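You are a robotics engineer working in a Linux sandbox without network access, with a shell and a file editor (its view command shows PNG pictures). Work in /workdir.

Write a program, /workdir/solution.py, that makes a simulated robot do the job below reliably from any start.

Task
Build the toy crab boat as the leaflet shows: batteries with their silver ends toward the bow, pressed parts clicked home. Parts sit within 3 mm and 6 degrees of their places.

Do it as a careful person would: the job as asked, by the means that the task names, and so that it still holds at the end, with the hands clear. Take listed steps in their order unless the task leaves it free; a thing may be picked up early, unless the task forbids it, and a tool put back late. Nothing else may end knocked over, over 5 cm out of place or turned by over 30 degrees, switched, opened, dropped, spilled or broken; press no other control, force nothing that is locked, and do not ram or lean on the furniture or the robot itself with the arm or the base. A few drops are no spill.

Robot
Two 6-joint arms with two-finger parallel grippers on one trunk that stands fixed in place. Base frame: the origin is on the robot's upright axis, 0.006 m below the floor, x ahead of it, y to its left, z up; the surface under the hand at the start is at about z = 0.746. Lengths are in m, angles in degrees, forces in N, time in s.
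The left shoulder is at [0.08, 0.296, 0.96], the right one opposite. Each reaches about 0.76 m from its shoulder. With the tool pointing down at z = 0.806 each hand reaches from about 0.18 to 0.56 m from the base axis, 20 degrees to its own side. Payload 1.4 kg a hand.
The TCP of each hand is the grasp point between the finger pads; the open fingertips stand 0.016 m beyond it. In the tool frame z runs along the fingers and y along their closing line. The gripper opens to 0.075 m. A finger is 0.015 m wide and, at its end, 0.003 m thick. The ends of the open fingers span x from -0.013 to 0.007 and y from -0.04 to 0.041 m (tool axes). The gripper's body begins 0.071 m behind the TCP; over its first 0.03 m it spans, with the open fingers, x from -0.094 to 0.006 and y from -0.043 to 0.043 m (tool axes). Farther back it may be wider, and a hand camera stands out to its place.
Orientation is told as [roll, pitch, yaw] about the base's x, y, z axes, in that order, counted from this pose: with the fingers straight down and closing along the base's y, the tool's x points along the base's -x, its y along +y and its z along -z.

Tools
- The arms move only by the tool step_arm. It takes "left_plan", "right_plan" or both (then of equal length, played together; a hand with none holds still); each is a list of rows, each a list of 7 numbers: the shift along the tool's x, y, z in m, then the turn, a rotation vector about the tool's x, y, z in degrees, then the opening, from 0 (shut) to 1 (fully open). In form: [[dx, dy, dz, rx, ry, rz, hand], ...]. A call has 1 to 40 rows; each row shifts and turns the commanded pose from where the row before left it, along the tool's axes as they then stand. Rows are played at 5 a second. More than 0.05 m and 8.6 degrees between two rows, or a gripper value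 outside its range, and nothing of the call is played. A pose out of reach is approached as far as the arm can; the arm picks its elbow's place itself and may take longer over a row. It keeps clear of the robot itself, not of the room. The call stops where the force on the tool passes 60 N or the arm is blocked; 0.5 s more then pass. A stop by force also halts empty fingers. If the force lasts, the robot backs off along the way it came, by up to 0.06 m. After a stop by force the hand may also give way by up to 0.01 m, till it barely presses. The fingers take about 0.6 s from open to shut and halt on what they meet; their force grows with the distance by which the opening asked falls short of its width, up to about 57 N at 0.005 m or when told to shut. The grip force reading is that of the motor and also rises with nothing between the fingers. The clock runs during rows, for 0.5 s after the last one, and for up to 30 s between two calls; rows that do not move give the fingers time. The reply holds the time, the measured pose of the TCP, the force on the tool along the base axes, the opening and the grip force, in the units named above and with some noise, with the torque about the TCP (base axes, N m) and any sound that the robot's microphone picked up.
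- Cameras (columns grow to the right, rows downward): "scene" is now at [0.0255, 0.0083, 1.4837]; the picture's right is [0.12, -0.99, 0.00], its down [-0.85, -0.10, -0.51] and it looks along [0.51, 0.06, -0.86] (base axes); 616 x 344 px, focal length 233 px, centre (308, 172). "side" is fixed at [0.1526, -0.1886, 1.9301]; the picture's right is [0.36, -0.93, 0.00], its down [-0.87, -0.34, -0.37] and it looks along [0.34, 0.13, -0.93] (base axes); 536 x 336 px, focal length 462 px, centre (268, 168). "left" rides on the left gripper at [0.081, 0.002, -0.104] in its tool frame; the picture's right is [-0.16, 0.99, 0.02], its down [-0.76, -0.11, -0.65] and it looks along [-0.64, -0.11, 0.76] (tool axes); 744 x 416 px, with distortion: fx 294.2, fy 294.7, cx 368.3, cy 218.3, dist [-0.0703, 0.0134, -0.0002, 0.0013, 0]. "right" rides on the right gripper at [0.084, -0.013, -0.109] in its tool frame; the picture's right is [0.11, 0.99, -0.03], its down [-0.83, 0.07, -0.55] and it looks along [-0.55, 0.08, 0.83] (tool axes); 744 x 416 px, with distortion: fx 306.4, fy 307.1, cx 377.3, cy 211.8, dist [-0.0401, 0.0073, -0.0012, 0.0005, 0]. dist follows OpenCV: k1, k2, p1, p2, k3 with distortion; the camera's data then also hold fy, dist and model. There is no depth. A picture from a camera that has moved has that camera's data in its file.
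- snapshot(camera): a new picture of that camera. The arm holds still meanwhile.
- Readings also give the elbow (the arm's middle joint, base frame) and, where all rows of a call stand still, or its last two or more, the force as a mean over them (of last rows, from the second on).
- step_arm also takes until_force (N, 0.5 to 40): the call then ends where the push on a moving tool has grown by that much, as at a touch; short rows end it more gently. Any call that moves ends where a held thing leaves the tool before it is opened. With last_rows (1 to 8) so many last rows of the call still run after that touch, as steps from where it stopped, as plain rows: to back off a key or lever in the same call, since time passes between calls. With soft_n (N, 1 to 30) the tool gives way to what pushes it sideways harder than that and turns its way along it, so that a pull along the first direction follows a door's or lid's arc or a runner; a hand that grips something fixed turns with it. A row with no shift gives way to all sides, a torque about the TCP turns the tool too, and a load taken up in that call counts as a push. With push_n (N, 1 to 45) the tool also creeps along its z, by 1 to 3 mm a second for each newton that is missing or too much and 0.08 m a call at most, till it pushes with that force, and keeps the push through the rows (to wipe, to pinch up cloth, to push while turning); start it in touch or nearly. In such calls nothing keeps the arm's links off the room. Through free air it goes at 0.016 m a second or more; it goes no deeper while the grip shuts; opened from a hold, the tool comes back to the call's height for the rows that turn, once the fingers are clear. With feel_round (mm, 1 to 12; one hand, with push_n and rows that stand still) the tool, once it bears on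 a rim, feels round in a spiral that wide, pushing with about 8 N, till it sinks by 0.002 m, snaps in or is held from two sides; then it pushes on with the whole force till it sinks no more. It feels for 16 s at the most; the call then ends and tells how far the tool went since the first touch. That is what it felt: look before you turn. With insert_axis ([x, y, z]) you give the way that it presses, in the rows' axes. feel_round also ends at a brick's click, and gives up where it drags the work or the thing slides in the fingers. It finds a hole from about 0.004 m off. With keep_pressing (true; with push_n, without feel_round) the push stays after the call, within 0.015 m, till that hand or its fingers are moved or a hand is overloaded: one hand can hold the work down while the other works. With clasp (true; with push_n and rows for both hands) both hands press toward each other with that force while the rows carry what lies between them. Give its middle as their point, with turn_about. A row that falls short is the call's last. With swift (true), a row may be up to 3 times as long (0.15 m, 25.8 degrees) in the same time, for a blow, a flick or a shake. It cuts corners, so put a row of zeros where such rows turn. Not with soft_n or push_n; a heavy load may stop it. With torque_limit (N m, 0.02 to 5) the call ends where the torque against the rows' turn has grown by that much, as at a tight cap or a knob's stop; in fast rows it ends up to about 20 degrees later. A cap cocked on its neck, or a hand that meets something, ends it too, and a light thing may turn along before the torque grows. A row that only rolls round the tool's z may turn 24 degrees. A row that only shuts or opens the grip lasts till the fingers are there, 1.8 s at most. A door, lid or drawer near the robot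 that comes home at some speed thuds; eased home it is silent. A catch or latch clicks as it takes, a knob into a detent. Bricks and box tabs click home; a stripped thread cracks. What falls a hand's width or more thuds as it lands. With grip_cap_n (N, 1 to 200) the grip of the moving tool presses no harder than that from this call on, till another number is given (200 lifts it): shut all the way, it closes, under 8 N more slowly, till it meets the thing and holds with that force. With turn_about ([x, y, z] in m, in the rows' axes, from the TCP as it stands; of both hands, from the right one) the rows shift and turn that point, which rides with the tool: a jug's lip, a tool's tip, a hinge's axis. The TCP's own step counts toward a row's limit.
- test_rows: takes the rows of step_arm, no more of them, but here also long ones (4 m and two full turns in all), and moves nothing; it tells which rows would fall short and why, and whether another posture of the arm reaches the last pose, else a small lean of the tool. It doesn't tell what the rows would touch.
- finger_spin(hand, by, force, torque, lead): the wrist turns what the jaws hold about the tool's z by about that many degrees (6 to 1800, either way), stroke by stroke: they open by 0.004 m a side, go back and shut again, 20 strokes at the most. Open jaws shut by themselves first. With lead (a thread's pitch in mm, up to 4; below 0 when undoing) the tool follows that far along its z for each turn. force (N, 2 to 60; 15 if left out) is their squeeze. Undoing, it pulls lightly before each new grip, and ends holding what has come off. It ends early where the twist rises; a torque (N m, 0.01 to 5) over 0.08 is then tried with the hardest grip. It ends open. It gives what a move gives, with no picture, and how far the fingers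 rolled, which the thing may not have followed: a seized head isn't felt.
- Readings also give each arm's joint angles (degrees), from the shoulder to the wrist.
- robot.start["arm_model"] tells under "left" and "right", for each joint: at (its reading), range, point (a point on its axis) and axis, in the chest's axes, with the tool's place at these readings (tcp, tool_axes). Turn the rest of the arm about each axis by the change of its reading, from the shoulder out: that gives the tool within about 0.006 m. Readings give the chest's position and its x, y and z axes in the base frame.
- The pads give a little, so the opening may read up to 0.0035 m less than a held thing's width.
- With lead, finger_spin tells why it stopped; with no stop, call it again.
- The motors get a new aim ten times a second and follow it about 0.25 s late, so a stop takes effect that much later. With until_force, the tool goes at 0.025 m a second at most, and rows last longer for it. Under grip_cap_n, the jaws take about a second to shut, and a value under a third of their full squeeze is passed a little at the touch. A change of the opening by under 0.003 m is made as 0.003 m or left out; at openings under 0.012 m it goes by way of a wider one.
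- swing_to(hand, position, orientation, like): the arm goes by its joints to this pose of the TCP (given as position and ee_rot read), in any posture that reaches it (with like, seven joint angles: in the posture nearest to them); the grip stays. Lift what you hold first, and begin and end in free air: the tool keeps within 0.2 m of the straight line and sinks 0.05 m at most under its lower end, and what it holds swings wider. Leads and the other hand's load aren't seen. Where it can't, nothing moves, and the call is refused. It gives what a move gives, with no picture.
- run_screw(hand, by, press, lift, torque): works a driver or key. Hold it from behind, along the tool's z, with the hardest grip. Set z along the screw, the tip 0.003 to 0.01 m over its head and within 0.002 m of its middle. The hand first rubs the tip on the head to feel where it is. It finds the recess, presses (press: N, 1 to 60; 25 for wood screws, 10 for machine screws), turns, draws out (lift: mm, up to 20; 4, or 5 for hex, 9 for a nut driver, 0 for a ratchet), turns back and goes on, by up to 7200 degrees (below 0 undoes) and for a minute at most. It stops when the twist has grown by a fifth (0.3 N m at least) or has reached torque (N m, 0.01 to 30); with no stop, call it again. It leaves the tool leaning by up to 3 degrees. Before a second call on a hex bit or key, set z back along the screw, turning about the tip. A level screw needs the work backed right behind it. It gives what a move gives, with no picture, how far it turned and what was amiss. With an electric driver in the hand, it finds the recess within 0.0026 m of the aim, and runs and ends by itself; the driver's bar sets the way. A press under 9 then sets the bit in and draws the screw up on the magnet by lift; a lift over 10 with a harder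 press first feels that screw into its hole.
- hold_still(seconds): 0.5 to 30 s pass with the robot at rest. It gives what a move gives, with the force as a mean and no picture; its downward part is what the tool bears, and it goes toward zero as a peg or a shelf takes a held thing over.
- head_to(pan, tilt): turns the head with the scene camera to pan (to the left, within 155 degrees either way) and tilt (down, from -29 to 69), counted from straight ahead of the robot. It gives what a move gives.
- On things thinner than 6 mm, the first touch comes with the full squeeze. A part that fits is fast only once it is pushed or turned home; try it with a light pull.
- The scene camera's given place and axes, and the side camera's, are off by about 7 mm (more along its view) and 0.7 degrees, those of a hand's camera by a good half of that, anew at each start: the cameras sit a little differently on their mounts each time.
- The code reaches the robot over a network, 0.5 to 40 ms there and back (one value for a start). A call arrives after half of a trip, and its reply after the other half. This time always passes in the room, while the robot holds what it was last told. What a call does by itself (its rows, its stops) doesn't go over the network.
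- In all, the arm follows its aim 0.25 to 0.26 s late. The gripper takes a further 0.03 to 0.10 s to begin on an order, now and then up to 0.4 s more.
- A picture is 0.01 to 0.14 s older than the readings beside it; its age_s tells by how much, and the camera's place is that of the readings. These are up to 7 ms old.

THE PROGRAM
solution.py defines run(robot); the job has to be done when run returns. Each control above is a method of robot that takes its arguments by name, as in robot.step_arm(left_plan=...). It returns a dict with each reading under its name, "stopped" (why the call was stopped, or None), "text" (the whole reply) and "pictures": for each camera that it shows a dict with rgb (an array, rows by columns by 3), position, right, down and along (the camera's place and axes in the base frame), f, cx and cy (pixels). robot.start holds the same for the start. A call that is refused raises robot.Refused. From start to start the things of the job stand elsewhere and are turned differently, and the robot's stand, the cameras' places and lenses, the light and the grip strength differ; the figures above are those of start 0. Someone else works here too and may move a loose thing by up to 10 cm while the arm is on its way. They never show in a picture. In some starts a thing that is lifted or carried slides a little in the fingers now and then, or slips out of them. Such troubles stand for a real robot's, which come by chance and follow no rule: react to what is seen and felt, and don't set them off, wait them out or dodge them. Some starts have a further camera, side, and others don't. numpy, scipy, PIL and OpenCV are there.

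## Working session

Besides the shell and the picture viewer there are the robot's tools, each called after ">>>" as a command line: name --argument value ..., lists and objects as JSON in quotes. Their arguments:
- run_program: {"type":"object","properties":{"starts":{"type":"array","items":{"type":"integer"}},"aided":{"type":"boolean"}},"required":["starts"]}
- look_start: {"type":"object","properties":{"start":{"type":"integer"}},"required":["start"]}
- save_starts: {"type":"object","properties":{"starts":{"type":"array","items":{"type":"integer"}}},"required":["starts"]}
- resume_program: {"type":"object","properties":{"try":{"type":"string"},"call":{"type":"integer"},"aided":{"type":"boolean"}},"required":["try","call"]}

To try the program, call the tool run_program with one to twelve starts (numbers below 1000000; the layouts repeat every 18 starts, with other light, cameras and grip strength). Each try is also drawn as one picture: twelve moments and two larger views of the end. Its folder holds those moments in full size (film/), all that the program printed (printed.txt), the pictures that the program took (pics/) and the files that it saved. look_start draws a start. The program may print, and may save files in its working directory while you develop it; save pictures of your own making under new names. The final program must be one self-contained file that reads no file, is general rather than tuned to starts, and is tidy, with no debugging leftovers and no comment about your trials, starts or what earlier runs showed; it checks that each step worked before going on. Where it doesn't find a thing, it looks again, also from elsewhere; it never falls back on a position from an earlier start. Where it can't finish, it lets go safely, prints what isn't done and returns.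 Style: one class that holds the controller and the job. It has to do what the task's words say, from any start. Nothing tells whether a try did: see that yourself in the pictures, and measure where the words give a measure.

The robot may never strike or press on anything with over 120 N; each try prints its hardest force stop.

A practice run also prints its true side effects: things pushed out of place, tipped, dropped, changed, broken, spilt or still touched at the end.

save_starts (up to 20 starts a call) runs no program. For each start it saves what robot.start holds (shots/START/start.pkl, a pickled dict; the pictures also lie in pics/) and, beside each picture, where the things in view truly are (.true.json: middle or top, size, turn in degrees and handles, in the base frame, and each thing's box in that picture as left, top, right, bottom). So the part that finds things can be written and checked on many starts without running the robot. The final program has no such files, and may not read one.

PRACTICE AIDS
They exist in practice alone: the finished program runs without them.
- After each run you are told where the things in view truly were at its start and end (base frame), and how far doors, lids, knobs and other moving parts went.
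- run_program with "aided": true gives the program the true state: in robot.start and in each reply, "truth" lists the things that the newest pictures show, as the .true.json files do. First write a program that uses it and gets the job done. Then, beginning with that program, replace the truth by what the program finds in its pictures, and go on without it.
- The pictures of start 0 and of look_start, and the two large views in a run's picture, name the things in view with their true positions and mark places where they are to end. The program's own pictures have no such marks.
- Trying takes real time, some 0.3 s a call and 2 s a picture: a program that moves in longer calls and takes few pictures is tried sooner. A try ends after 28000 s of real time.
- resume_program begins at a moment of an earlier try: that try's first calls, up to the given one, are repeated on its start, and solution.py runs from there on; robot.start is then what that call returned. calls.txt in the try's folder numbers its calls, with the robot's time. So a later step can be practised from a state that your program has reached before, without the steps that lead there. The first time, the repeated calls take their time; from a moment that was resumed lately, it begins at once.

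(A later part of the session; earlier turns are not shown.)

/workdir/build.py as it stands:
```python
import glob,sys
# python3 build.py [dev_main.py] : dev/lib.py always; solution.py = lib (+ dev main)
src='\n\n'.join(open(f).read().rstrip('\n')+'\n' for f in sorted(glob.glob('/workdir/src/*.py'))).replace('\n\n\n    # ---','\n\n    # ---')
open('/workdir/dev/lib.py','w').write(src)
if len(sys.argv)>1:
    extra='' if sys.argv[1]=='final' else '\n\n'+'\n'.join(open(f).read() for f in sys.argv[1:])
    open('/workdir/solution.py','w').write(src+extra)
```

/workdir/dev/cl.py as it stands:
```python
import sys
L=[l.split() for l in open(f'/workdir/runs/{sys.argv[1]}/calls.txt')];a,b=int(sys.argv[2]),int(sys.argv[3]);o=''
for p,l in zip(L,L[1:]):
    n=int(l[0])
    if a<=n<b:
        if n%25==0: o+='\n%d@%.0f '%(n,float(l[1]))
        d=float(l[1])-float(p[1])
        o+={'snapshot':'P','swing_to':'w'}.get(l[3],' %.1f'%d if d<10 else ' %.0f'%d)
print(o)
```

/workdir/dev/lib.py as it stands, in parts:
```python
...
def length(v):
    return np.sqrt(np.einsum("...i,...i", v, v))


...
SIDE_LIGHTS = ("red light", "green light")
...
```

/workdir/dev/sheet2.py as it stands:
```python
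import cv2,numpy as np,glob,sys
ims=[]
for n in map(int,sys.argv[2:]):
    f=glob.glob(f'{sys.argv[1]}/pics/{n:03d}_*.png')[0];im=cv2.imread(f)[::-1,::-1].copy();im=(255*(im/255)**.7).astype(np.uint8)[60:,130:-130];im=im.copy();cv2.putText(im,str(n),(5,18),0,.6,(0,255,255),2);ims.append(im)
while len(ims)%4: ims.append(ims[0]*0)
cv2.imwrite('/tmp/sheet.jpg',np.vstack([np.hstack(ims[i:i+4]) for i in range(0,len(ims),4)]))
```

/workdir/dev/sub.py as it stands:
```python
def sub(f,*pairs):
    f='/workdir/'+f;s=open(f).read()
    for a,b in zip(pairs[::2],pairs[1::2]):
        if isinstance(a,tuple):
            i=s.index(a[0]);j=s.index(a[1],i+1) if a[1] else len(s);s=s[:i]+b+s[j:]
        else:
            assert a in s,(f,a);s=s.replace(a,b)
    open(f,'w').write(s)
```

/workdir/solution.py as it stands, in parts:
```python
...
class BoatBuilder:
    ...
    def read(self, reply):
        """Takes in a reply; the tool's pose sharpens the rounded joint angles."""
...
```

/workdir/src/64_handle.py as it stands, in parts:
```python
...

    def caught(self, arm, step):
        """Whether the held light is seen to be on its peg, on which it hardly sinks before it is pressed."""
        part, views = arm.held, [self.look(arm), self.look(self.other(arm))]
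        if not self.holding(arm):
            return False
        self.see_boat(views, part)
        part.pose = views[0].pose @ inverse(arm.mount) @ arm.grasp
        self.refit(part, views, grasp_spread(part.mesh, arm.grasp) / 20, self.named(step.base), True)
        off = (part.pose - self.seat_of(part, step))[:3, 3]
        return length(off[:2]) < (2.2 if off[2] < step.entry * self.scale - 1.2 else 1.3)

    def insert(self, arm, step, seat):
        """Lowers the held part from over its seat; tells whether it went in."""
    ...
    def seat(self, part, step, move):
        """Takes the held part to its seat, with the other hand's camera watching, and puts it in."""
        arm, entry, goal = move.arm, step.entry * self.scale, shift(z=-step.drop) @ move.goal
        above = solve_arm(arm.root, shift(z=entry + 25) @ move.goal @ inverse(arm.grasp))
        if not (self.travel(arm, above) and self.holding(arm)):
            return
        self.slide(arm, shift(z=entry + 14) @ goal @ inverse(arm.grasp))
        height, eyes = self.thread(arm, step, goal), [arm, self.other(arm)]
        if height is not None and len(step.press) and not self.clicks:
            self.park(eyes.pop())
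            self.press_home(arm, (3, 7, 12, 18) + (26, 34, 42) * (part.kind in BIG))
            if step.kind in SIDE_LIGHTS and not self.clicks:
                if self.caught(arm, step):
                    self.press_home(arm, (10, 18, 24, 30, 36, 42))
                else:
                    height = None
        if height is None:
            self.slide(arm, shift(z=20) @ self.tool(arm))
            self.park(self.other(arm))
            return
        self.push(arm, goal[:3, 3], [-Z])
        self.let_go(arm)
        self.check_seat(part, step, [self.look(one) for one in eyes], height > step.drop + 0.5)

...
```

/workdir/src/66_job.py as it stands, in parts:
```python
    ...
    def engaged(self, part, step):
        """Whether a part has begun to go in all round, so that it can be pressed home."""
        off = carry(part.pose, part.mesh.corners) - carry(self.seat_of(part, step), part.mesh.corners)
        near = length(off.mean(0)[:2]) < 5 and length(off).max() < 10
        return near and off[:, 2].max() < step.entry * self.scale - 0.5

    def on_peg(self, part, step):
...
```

View /tmp/sheet.jpg

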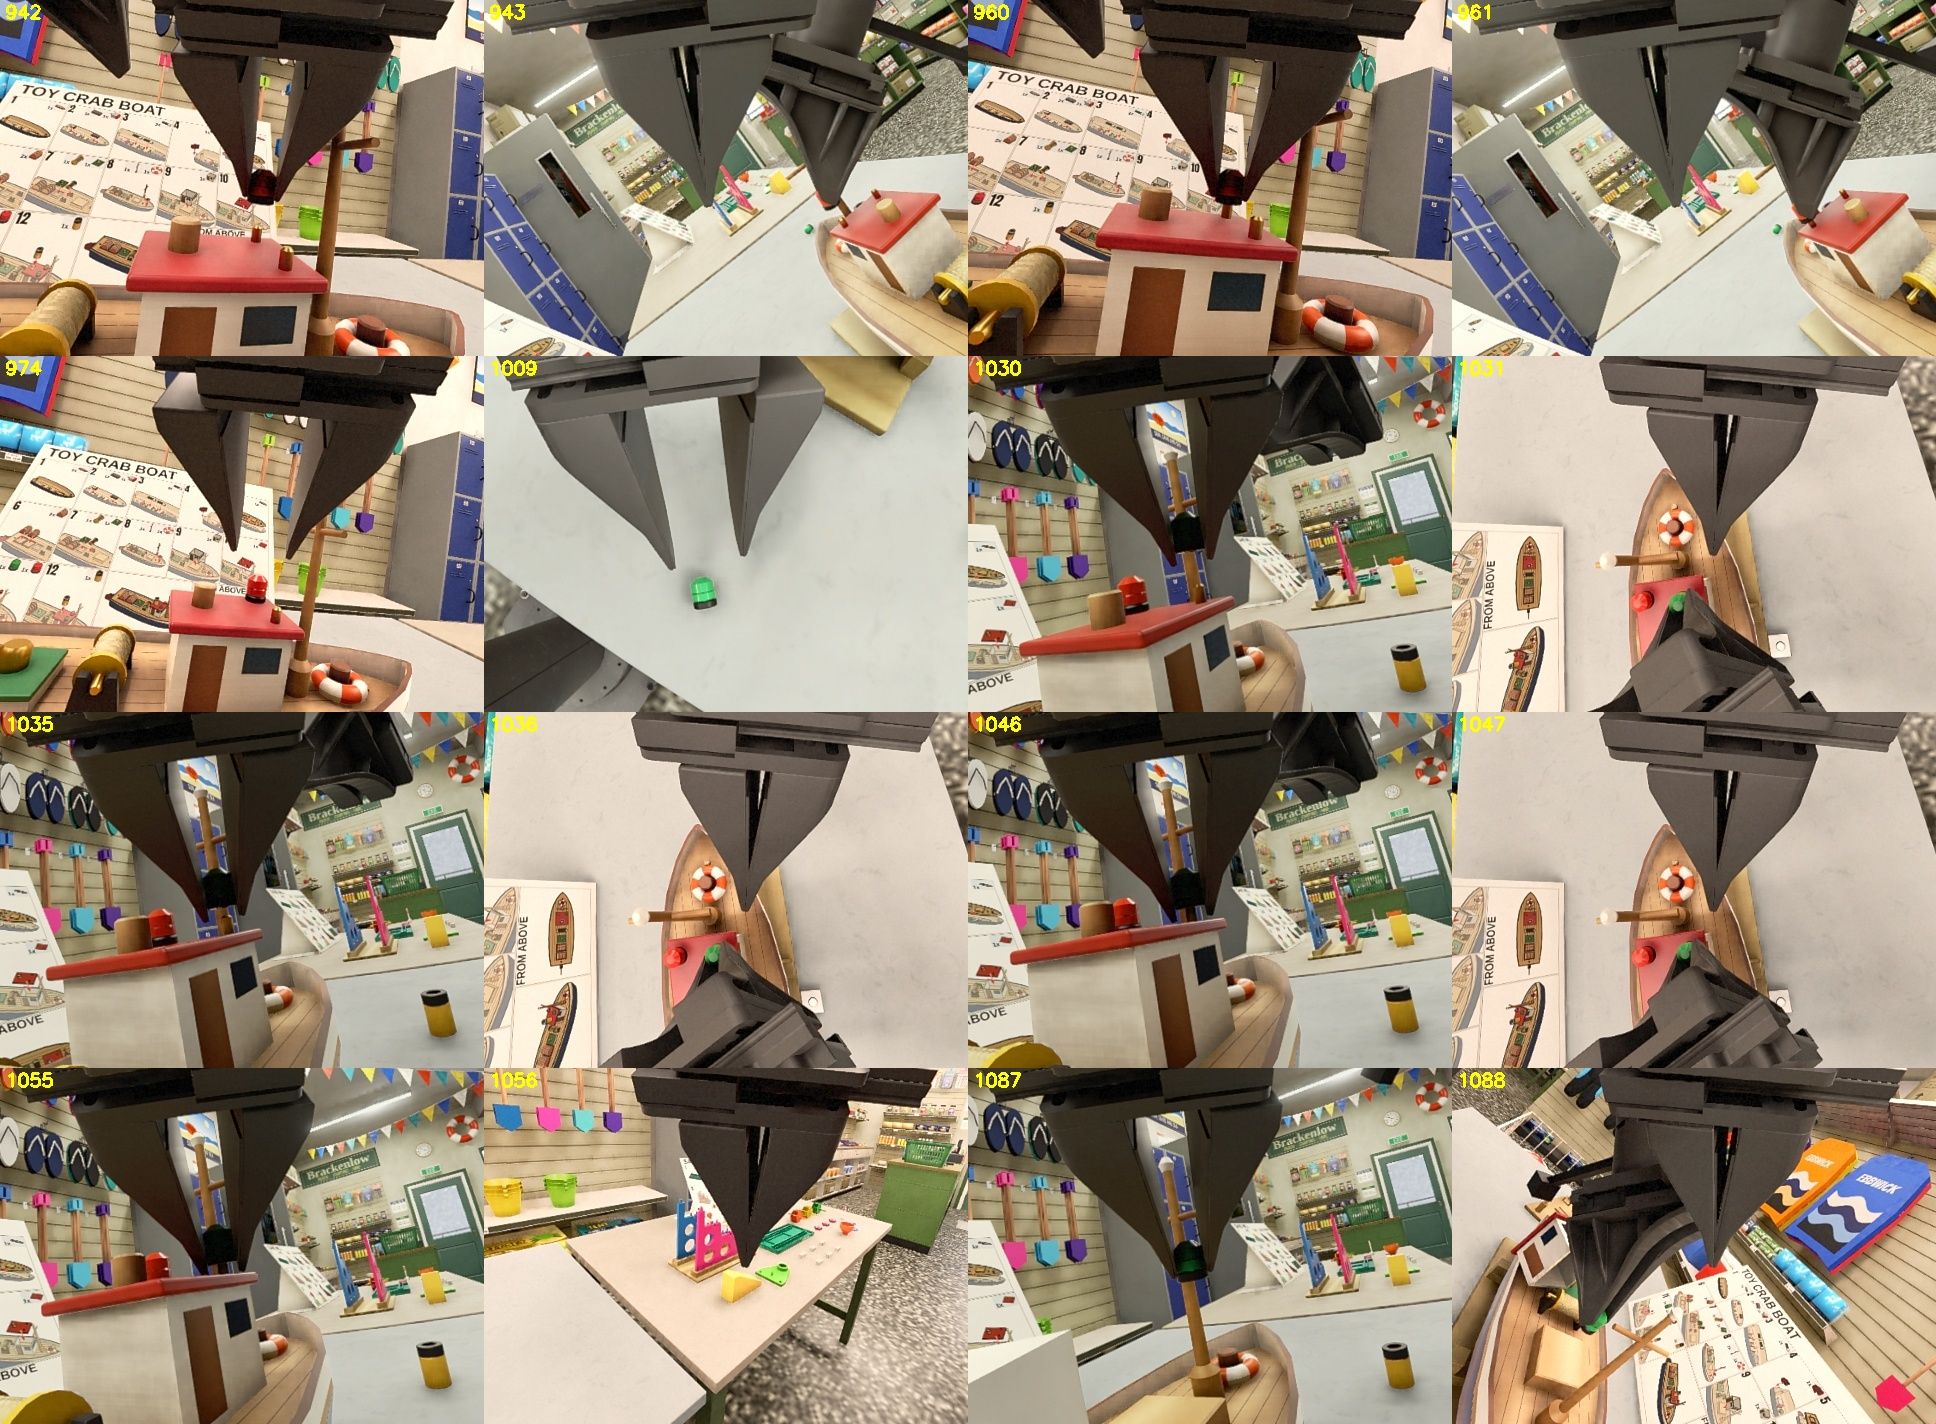

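>>> save_starts --starts '[110,114]'

```text
shots/110: start.pkl, pics/000_scene.true.json, pics/000_right.true.json, pics/000_left.true.json, pics/000_side.true.json
shots/114: start.pkl, pics/000_scene.true.json, pics/000_right.true.json, pics/000_left.true.json, pics/000_side.true.json
```

```bash
cd /workdir; python3 - <<'E'
import cv2,numpy as np,glob
ims=[]
for n,box in ((1035,(290,190,390,290)),(1046,(290,190,390,290)),(1055,(290,190,390,290)),(1047,(310,250,410,350)),(1061,(160,0,576,416)),(1070,(160,0,576,416)),(1073,(160,0,576,416)),(1076,(160,0,576,416))):
    f=glob.glob(f'keep110/pics/{n:03d}_*.png')[0];im=cv2.imread(f)[::-1,::-1];im=(255*(im/255)**.55).astype(np.uint8)[box[1]:box[3],box[0]:box[2]];im=cv2.resize(im,(450,450),interpolation=cv2.INTER_CUBIC);cv2.putText(im,str(n),(5,18),0,.6,(0,255,255),2);ims.append(im)
cv2.imwrite('/tmp/sheet.jpg',np.vstack([np.hstack(ims[i:i+4]) for i in range(0,len(ims),4)]))
E
grep -h -B3 -A3 "caught" runs/0{49,5?}_*/log.txt | grep -v "refit\|settle" | grep -A1 "pressed False" | grep -v "^--" | sed 's/  */ /g' | paste - - | head -30; python3 dev/cl.py 062_start114 1050 1400
```

```text
 906 1651 1644 pressed False [18] op 13.3	 908 1651 1646 caught True [-0.2 -0.1 4.9]
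1008 1864 1939 pressed False [18] op 12.9	1010 1864 1942 caught True [ 1. -0.8 7.6]
1017 1874 1974 pressed False [30] op 12.9	1123 2061 2307 pressed False [18] op 13.3
1125 2061 2310 caught True [-0.3 0.1 7.3]	 929 1723 1942 pressed False [18] op 12.9
 931 1723 1946 caught True [-0.3 0. 4.9]	 938 1733 1990 pressed False [42] op 12.9
1035 1964 2361 pressed False [18] op 12.9	1037 1964 2364 caught True [ 0.5 -0.5 4.9]
1283 2298 2375 pressed False [18] op 12.5	1285 2298 2377 caught True [ 0.6 -0.3 4.1]
1098 2239 2331 pressed False [18] op 11.8	1100 2239 2333 caught True [ 0.1 -0. 3.9]
1106 2247 2361 pressed False [24] op 11.8	1064 1910 1980 pressed False [18] op 11.9
1066 1910 1983 caught True [0.2 0.4 2.1]	1073 1920 2013 pressed False [42] op 11.9
 272 483 649 pressed False [3] op 11.9	 274 483 652 caught True [-0. -0.3 5.6]
 411 784 1021 pressed False [3] op 11.9	 413 784 1023 caught True [ 0.2 -0.5 9.5]
 510 997 1248 pressed False [3] op 11.6	 512 997 1250 caught True [ 0. -0.6 6.7]
 383 726 913 pressed False [3] op 12.5	 385 726 915 caught True [0.6 1.2 6.7]
 528 1093 1284 pressed False [3] op 12.6	 530 1093 1286 caught True [0.2 0.4 6.8]
 649 1366 1625 pressed False [3] op 12.5	 651 1366 1628 caught True [-0.3 0.7 7.2]
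 849 1969 2467 pressed False [3] op 13.0	 851 1969 2469 caught False [-11.7 -3.8 -12.4]
 912 2074 2582 pressed False [3] op 13.0	 914 2074 2584 caught False [-8.6 -0.6 -7.5]
1045 2257 2761 pressed False [3] op 12.2	1047 2257 2762 caught False [-3.4 -0.5 -5.1]
1128 2382 2868 pressed False [3] op 12.4	1130 2382 2869 caught False [-5.5 -0.7 -6.1]
1249 2553 3027 pressed False [3] op 12.5	1251 2553 3028 caught False [ -8.4 -2.6 -20.4]
 306 538 633 pressed False [3] op 12.9	 308 538 636 caught True [-0.1 0.1 7.3]
 616 1197 1242 pressed False [3] op 12.5	 618 1197 1244 boat [0. 0. 0.]

1050@1904  6.4w 1.5 4.4wPP 4.1 1.2 1.1PP 3.0 1.1 1.1 1.2 1.7 1.4 1.5 1.5 1.0 1.4 1.5 2.3P
1075@1937 P 11w 5.7wP 2.0 1.6 1.1 1.5 4.8 1.2 1.6 1.6 1.5 2.3P 5.0wP 8.9wP 2.0 1.6
1100@1996  2.3 1.4 1.9 9.1 1.7w 1.6 5.5wPP 4.4 1.2 1.1PP 3.4 1.2 1.1 1.1 1.8 1.3 1.8 0.9 1.6
1125@2041  1.5 2.4PP 10w 5.5wP 2.0 1.5 1.2 1.1 1.2 1.1 1.1 1.2 1.1 1.2 1.1 1.1 2.4 1.3 2.2 3.4
1150@2086 wP 1.9 1.7 0.9 1.6 1.4 2.3 5.1wP 2.0 1.5 1.1 1.2 1.1 1.2 1.1 1.1 1.2 2.5 1.4 1.9 8.7w
1175@2130  1.5 4.9wPP 12 1.2 1.1 1.2 1.2 1.1 1.2 1.1 1.2 1.1 1.1PP 3.8 1.2 1.7 1.4 4.4w 1.5
1200@2176  1.6 1.5 1.6 0.9 1.4 1.3 2.4P 15wP 1.9 1.6 2.5 1.4 1.9 4.0wP 1.8 1.7 1.0 1.5 1.6 2.3
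1225@2242  18wP 2.0 1.5 1.2 1.1 1.2 1.1 1.1 1.2 1.1 1.1 1.2 1.1 2.4 1.3 2.0 8.6w 1.5 6.5wPP
1250@2285  3.3 1.1 1.1 1.2 1.1PP 3.3 1.8 1.3PP 8.2w 1.5 1.5 1.6 0.9 1.6 1.4 2.3P 24w 3.2
1275@2344 wP 1.9 1.6 1.1 1.2 1.1 1.1 1.2 1.1 1.2 1.1 1.2 1.1 1.1 1.2 1.1 1.1 1.2 2.1 1.3 2.0 9.7 3.7w
1300@2386  1.6 5.5wPP 3.5 1.2 1.1 1.2PP 3.7 1.2 1.1 1.8 1.3PP 7.9w 1.6 1.5 1.5 1.0 2.0
1325@2426  1.5 2.3P 11 1.5wP 1.9 1.6 2.5 1.3 2.0 7.7w 1.6 5.2wPP 3.5 1.2 1.1 1.1 1.2P
1350@2475 P 3.5 1.2 1.1 1.1 1.2 1.7 1.4 1.7 1.3 1.6 1.5 1.0 1.4 1.5 2.3PP 9.7w 5.7wP 4.8w
1375@2521 P 10w 6.8wP 5.4wP 11w
```

View /tmp/sheet.jpg

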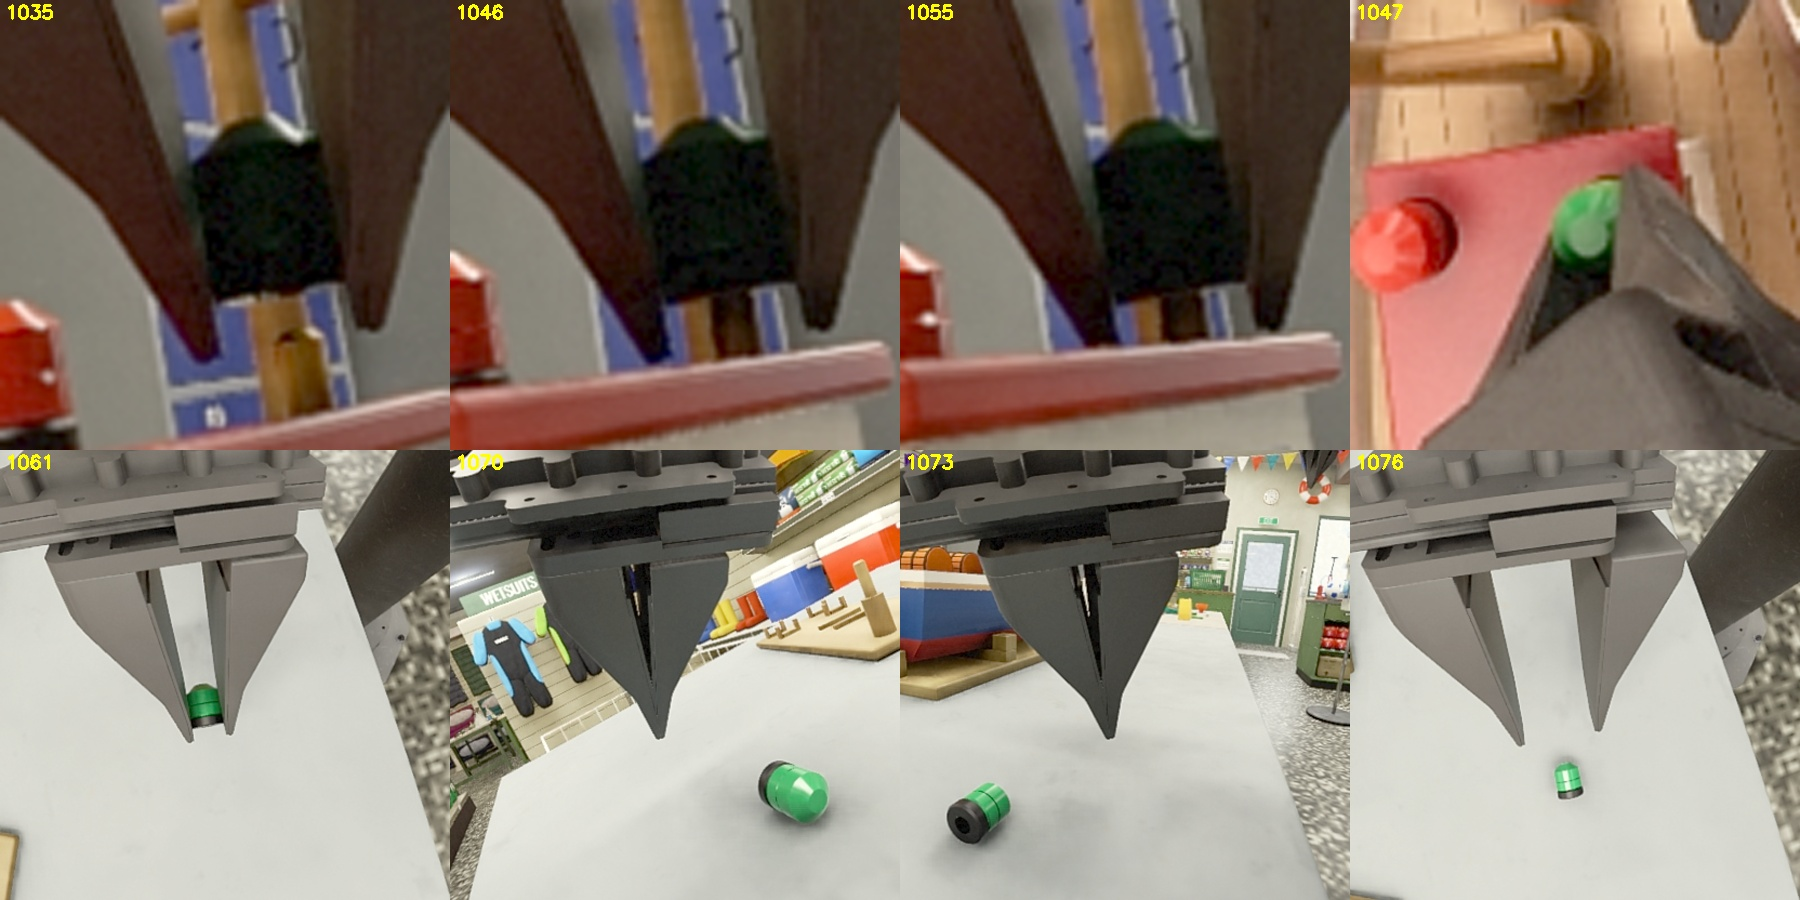

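```bash
cd /workdir && for f in runs/0{4[3-9],5?}_*/log.txt; do awk -v f=$f '/===== (red|green) light$/{on=1} /===== (stack|roof|mast)/{on=0} on&&/misfit/&&/\[.*[1-9]/{print substr(f,6,12),$0}' $f; done | sed 's/  */ /g' | cut -c1-90 | head -50; python3 dev/cl.py 062_start114 70 1400 | grep -B1 "ww"
```

```text
045_start52/ 1377 2425 2927 misfit [-0. 0.4 6. -0.2 -0.3 0. ] 
045_start63/ 1253 2354 2648 misfit [-3. 1.1 4.2 13. -5.7 -0.2] unsure
047_start56/ 1430 1975 2402 misfit [-0. 0.1 3.3 0.4 -0. 0. ] 
048_start39/ 999 1792 1907 misfit [-0.1 -0.1 5.6 -1.3 2.6 0.1] 
048_start39/ 1022 1830 1963 misfit [ 0.4 1.1 4.5 -5.2 12.8 -0.2] unsure
049_start39/ 1025 1886 1987 misfit [ 0.1 -0.1 6. 0.5 -0. -0.4] 
049_start39/ 1046 1922 2029 misfit [ 0.3 0.4 5.6 -2.2 1.3 -0.3] 
049_start39/ 1062 1952 2067 misfit [-0.2 0.1 5.8 -1.3 3.1 -0.5] 
049_start39/ 1079 1984 2107 misfit [-0. 0. 6.1 -0.7 5.1 -0. ] 
050_start43/ 946 1748 2011 misfit [-0.1 0. 5.3 0.7 2.2 0.4] 
054_start47/ 1114 2259 2382 misfit [ 0. 0.5 1.9 0.5 0.4 -0.2] 
054_start47/ 1121 2276 2401 misfit [ 0.5 0.7 1.9 0. 0.5 -0.2] 
054_start67/ 1081 1934 2033 misfit [0.2 0. 1.8 0.3 0.7 0. ] 
058_start120 282 497 668 misfit [-0.1 -0.4 5.8 -0.4 -0.5 -0.4] 
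058_start120 421 799 1040 misfit [ 3.2 0.5 3.9 1.5 13.9 0.1] unsure
058_start120 520 1011 1267 misfit [ 2.9 0.2 6.5 14. 1.9 0. ] unsure
058_start36/ 393 740 930 misfit [ -0.8 -1.6 4.1 -10.9 9.4 -0. ] unsure
058_start36/ 538 1105 1301 misfit [-1.3 0.1 4.1 7.5 11.9 0.1] unsure
058_start36/ 659 1379 1645 misfit [-3.7 0.5 3.7 0. 13.9 -0.2] unsure
058_start89/ 316 552 650 misfit [ 0.1 -0.2 7.2 -0.1 -1.2 -0.1] 
058_start89/ 339 592 700 misfit [-1.3 0.4 -0. -0. -0. -0.4] unsure
058_start89/ 626 1213 1260 misfit [ 1.1 0.4 2. -7.2 -12.6 0.3] unsure
400@763 wP 2.1 1.5 2.6 1.3 2.0 6.2wP 1.8 1.8 0.9 1.6 1.6 2.3 6.5wP 1.9 1.6 1.1 1.2 1.1 1.1
425@806  1.2 1.3 1.2 1.1 1.2 1.1 1.1 1.4 1.1 1.1 1.2 1.1 1.2 0.7ww 1.9 1.6ww 1.8 1.5 2.4 3.9w
--
475@909 P 2.0 1.6 2.5 1.3 2.0 3.8wP 1.8 1.7 1.0 1.5 1.6 2.3 5.9wP 2.1 1.5 1.2 1.1 1.1 1.2 1.1
500@950  1.1 1.2 1.1 1.2 1.1 1.1 1.2 1.1 1.2 1.1 3.4ww 1.3 1.8 1.5 2.4 4.3wP 5.9wP 7.5w
```

```bash
cd /workdir && python3 - <<'E'
import sys;sys.path.insert(0,'dev')
from sub import sub
sub('src/64_handle.py',
'''    def caught(self, arm, step):
        """Whether the held light is seen to be on its peg, on which it hardly sinks before it is pressed."""
''','''    def caught(self, arm, step, pressed=False):
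        """Whether the held light is seen to be on its peg, on which it hardly sinks before it is pressed.

        Once pressed it may stick and would lift the wheelhouse, so then only a clear miss counts."""
''',
'''        return length(off[:2]) < (2.2 if''','''        if pressed:
            return length(off[:2]) < 7 and off[2] > -3
        return length(off[:2]) < (2.2 if''',
'''                if self.caught(arm, step):
                    self.press_home''','''                if self.caught(arm, step, True):
                    self.press_home''')
sub('src/66_job.py',
'''        near = length(off.mean(0)[:2]) < 5 and length(off).max() < 10
        return near and off[:, 2].max() < step.entry * self.scale - 0.5
''','''        light = part.kind in SIDE_LIGHTS
        near = length(off.mean(0)[:2]) < 5 and length(off).max() < (13 if light else 10)
        return near and (light or off[:, 2].max() < step.entry * self.scale - 0.5)
''')
E
python3 build.py final; ls keep114/pics | grep png | sed 's/.png//;s/_left/l/;s/_right/r/' | sort -n | awk '$1+0>430 && $1+0<600' | tr '\n' ' '; python3 dev/sheet2.py keep114 $(ls keep114/pics | grep png | sort -n | awk '$1+0>455 && $1+0<600{print $1+0}' | head -12)
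```

```text
431l 434l 437l 440l 444l 447l 455l 465l 498l 501l 504l 507l 510l 513l 517l 520l 524l 532l 542l 569l 573l 576l 
```

View /tmp/sheet.jpg

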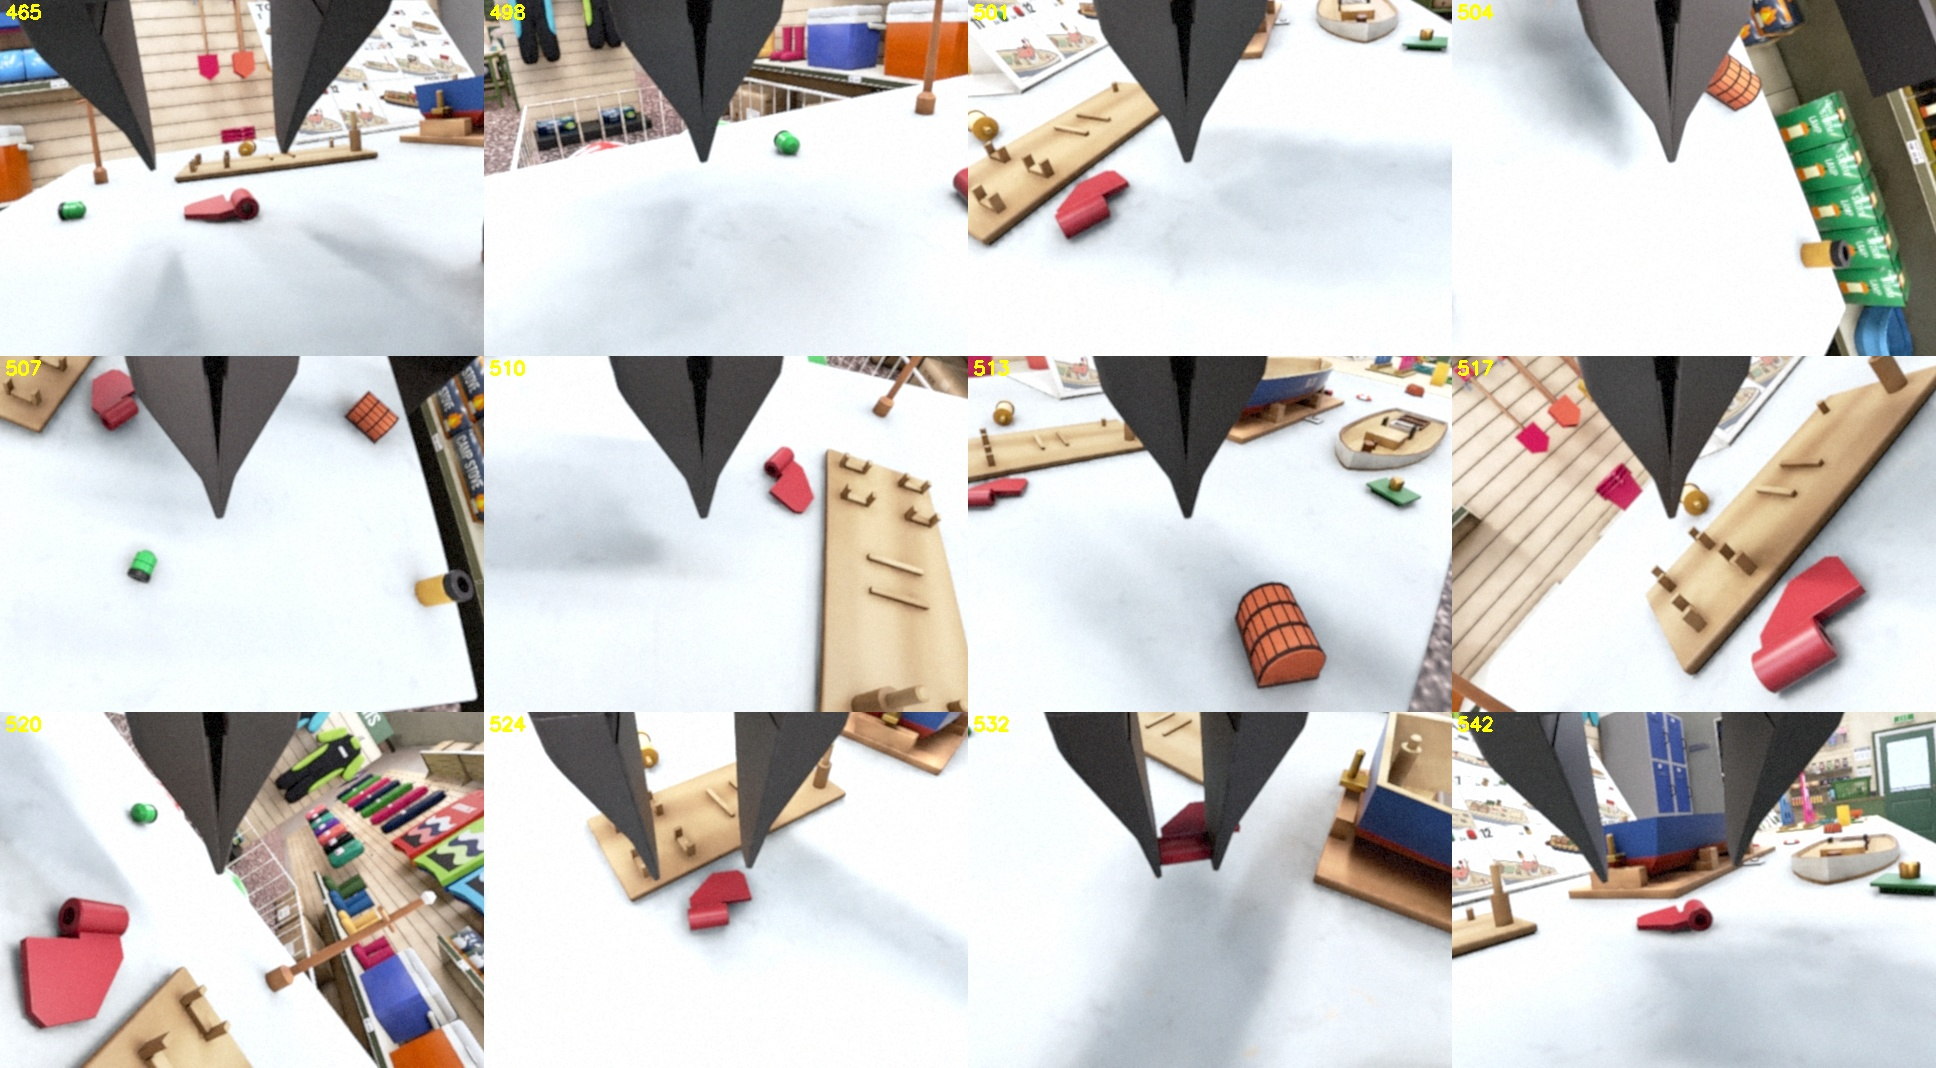

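```bash
cd /workdir && python3 build.py final && python3 dev/lint.py; wc -l solution.py; python3 -c "import ast;ast.parse(open('/workdir/solution.py').read())"; ls; diff -r /tmp/src_bak12 src | head -80
```

```text
unused method __init__
unused local posture self
unused local aims_for self
unused local resting_aim self
unused local fits_in self
2924 lines; {120: 0, 125: 0, 130: 0}
['triangulate', 'hull_shape', 'deck_shape', 'finger_balls', '__init__']
115 STIFFNESS = np.radians([80, 80, 80, 10, 10, 10])  # N m for a degree
116 MOST_LEAD = (240, 39)  # an arm that falls more millimetres or degrees short of its aim is stopped as blocked
270 # The faults of an arm's readings, six numbers a row: the joints' offsets, their sag for each N m,
271 # their play, the camera's misplacement on its bracket, and the arm's on the trunk.
533 # Every shape has x toward the bow and z up, as it sits in the finished boat.
752 # Sections of a finger: z, its two ends along x, and its inner and outer face beyond half the opening.
783 # The room's light, and that light as the boat's wood throws it back.
970 # From here on places count from the table: z is 0 on its top, while x and y are about those of the robot.
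1301 # Balls are rows of x, y, z and radius.
1432 # Where a part can be held: the point between the pads, the closing line, the width, and a cost.
1433 # A part that swivels on its peg is turned by one of its flats.
2333 if move.opening and off[:2] @ side[:2] > 1.2:  # the slanting fingers have met the table early
2688 # A creel's round back doesn't show how it leans, but it lies this low only with its whole base in the frame.
2923 solution.py
__pycache__
build.py
dev
keep105
keep110
keep114
pics
runs
shots
solution.py
src
start0
diff -r /tmp/src_bak12/64_handle.py src/64_handle.py
231,232c231,234
<     def caught(self, arm, step):
<         """Whether the held light is seen to be on its peg, on which it hardly sinks before it is pressed."""
---
>     def caught(self, arm, step, pressed=False):
>         """Whether the held light is seen to be on its peg, on which it hardly sinks before it is pressed.
> 
>         Once pressed it may stick and would lift the wheelhouse, so then only a clear miss counts."""
239a242,243
>         if pressed:
>             return length(off[:2]) < 7 and off[2] > -3
334c338
<                 if self.caught(arm, step):
---
>                 if self.caught(arm, step, True):
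diff -r /tmp/src_bak12/66_job.py src/66_job.py
25,26c25,27
<         near = length(off.mean(0)[:2]) < 5 and length(off).max() < 10
<         return near and off[:, 2].max() < step.entry * self.scale - 0.5
---
>         light = part.kind in SIDE_LIGHTS
>         near = length(off.mean(0)[:2]) < 5 and length(off).max() < (13 if light else 10)
>         return near and (light or off[:, 2].max() < step.entry * self.scale - 0.5)
```

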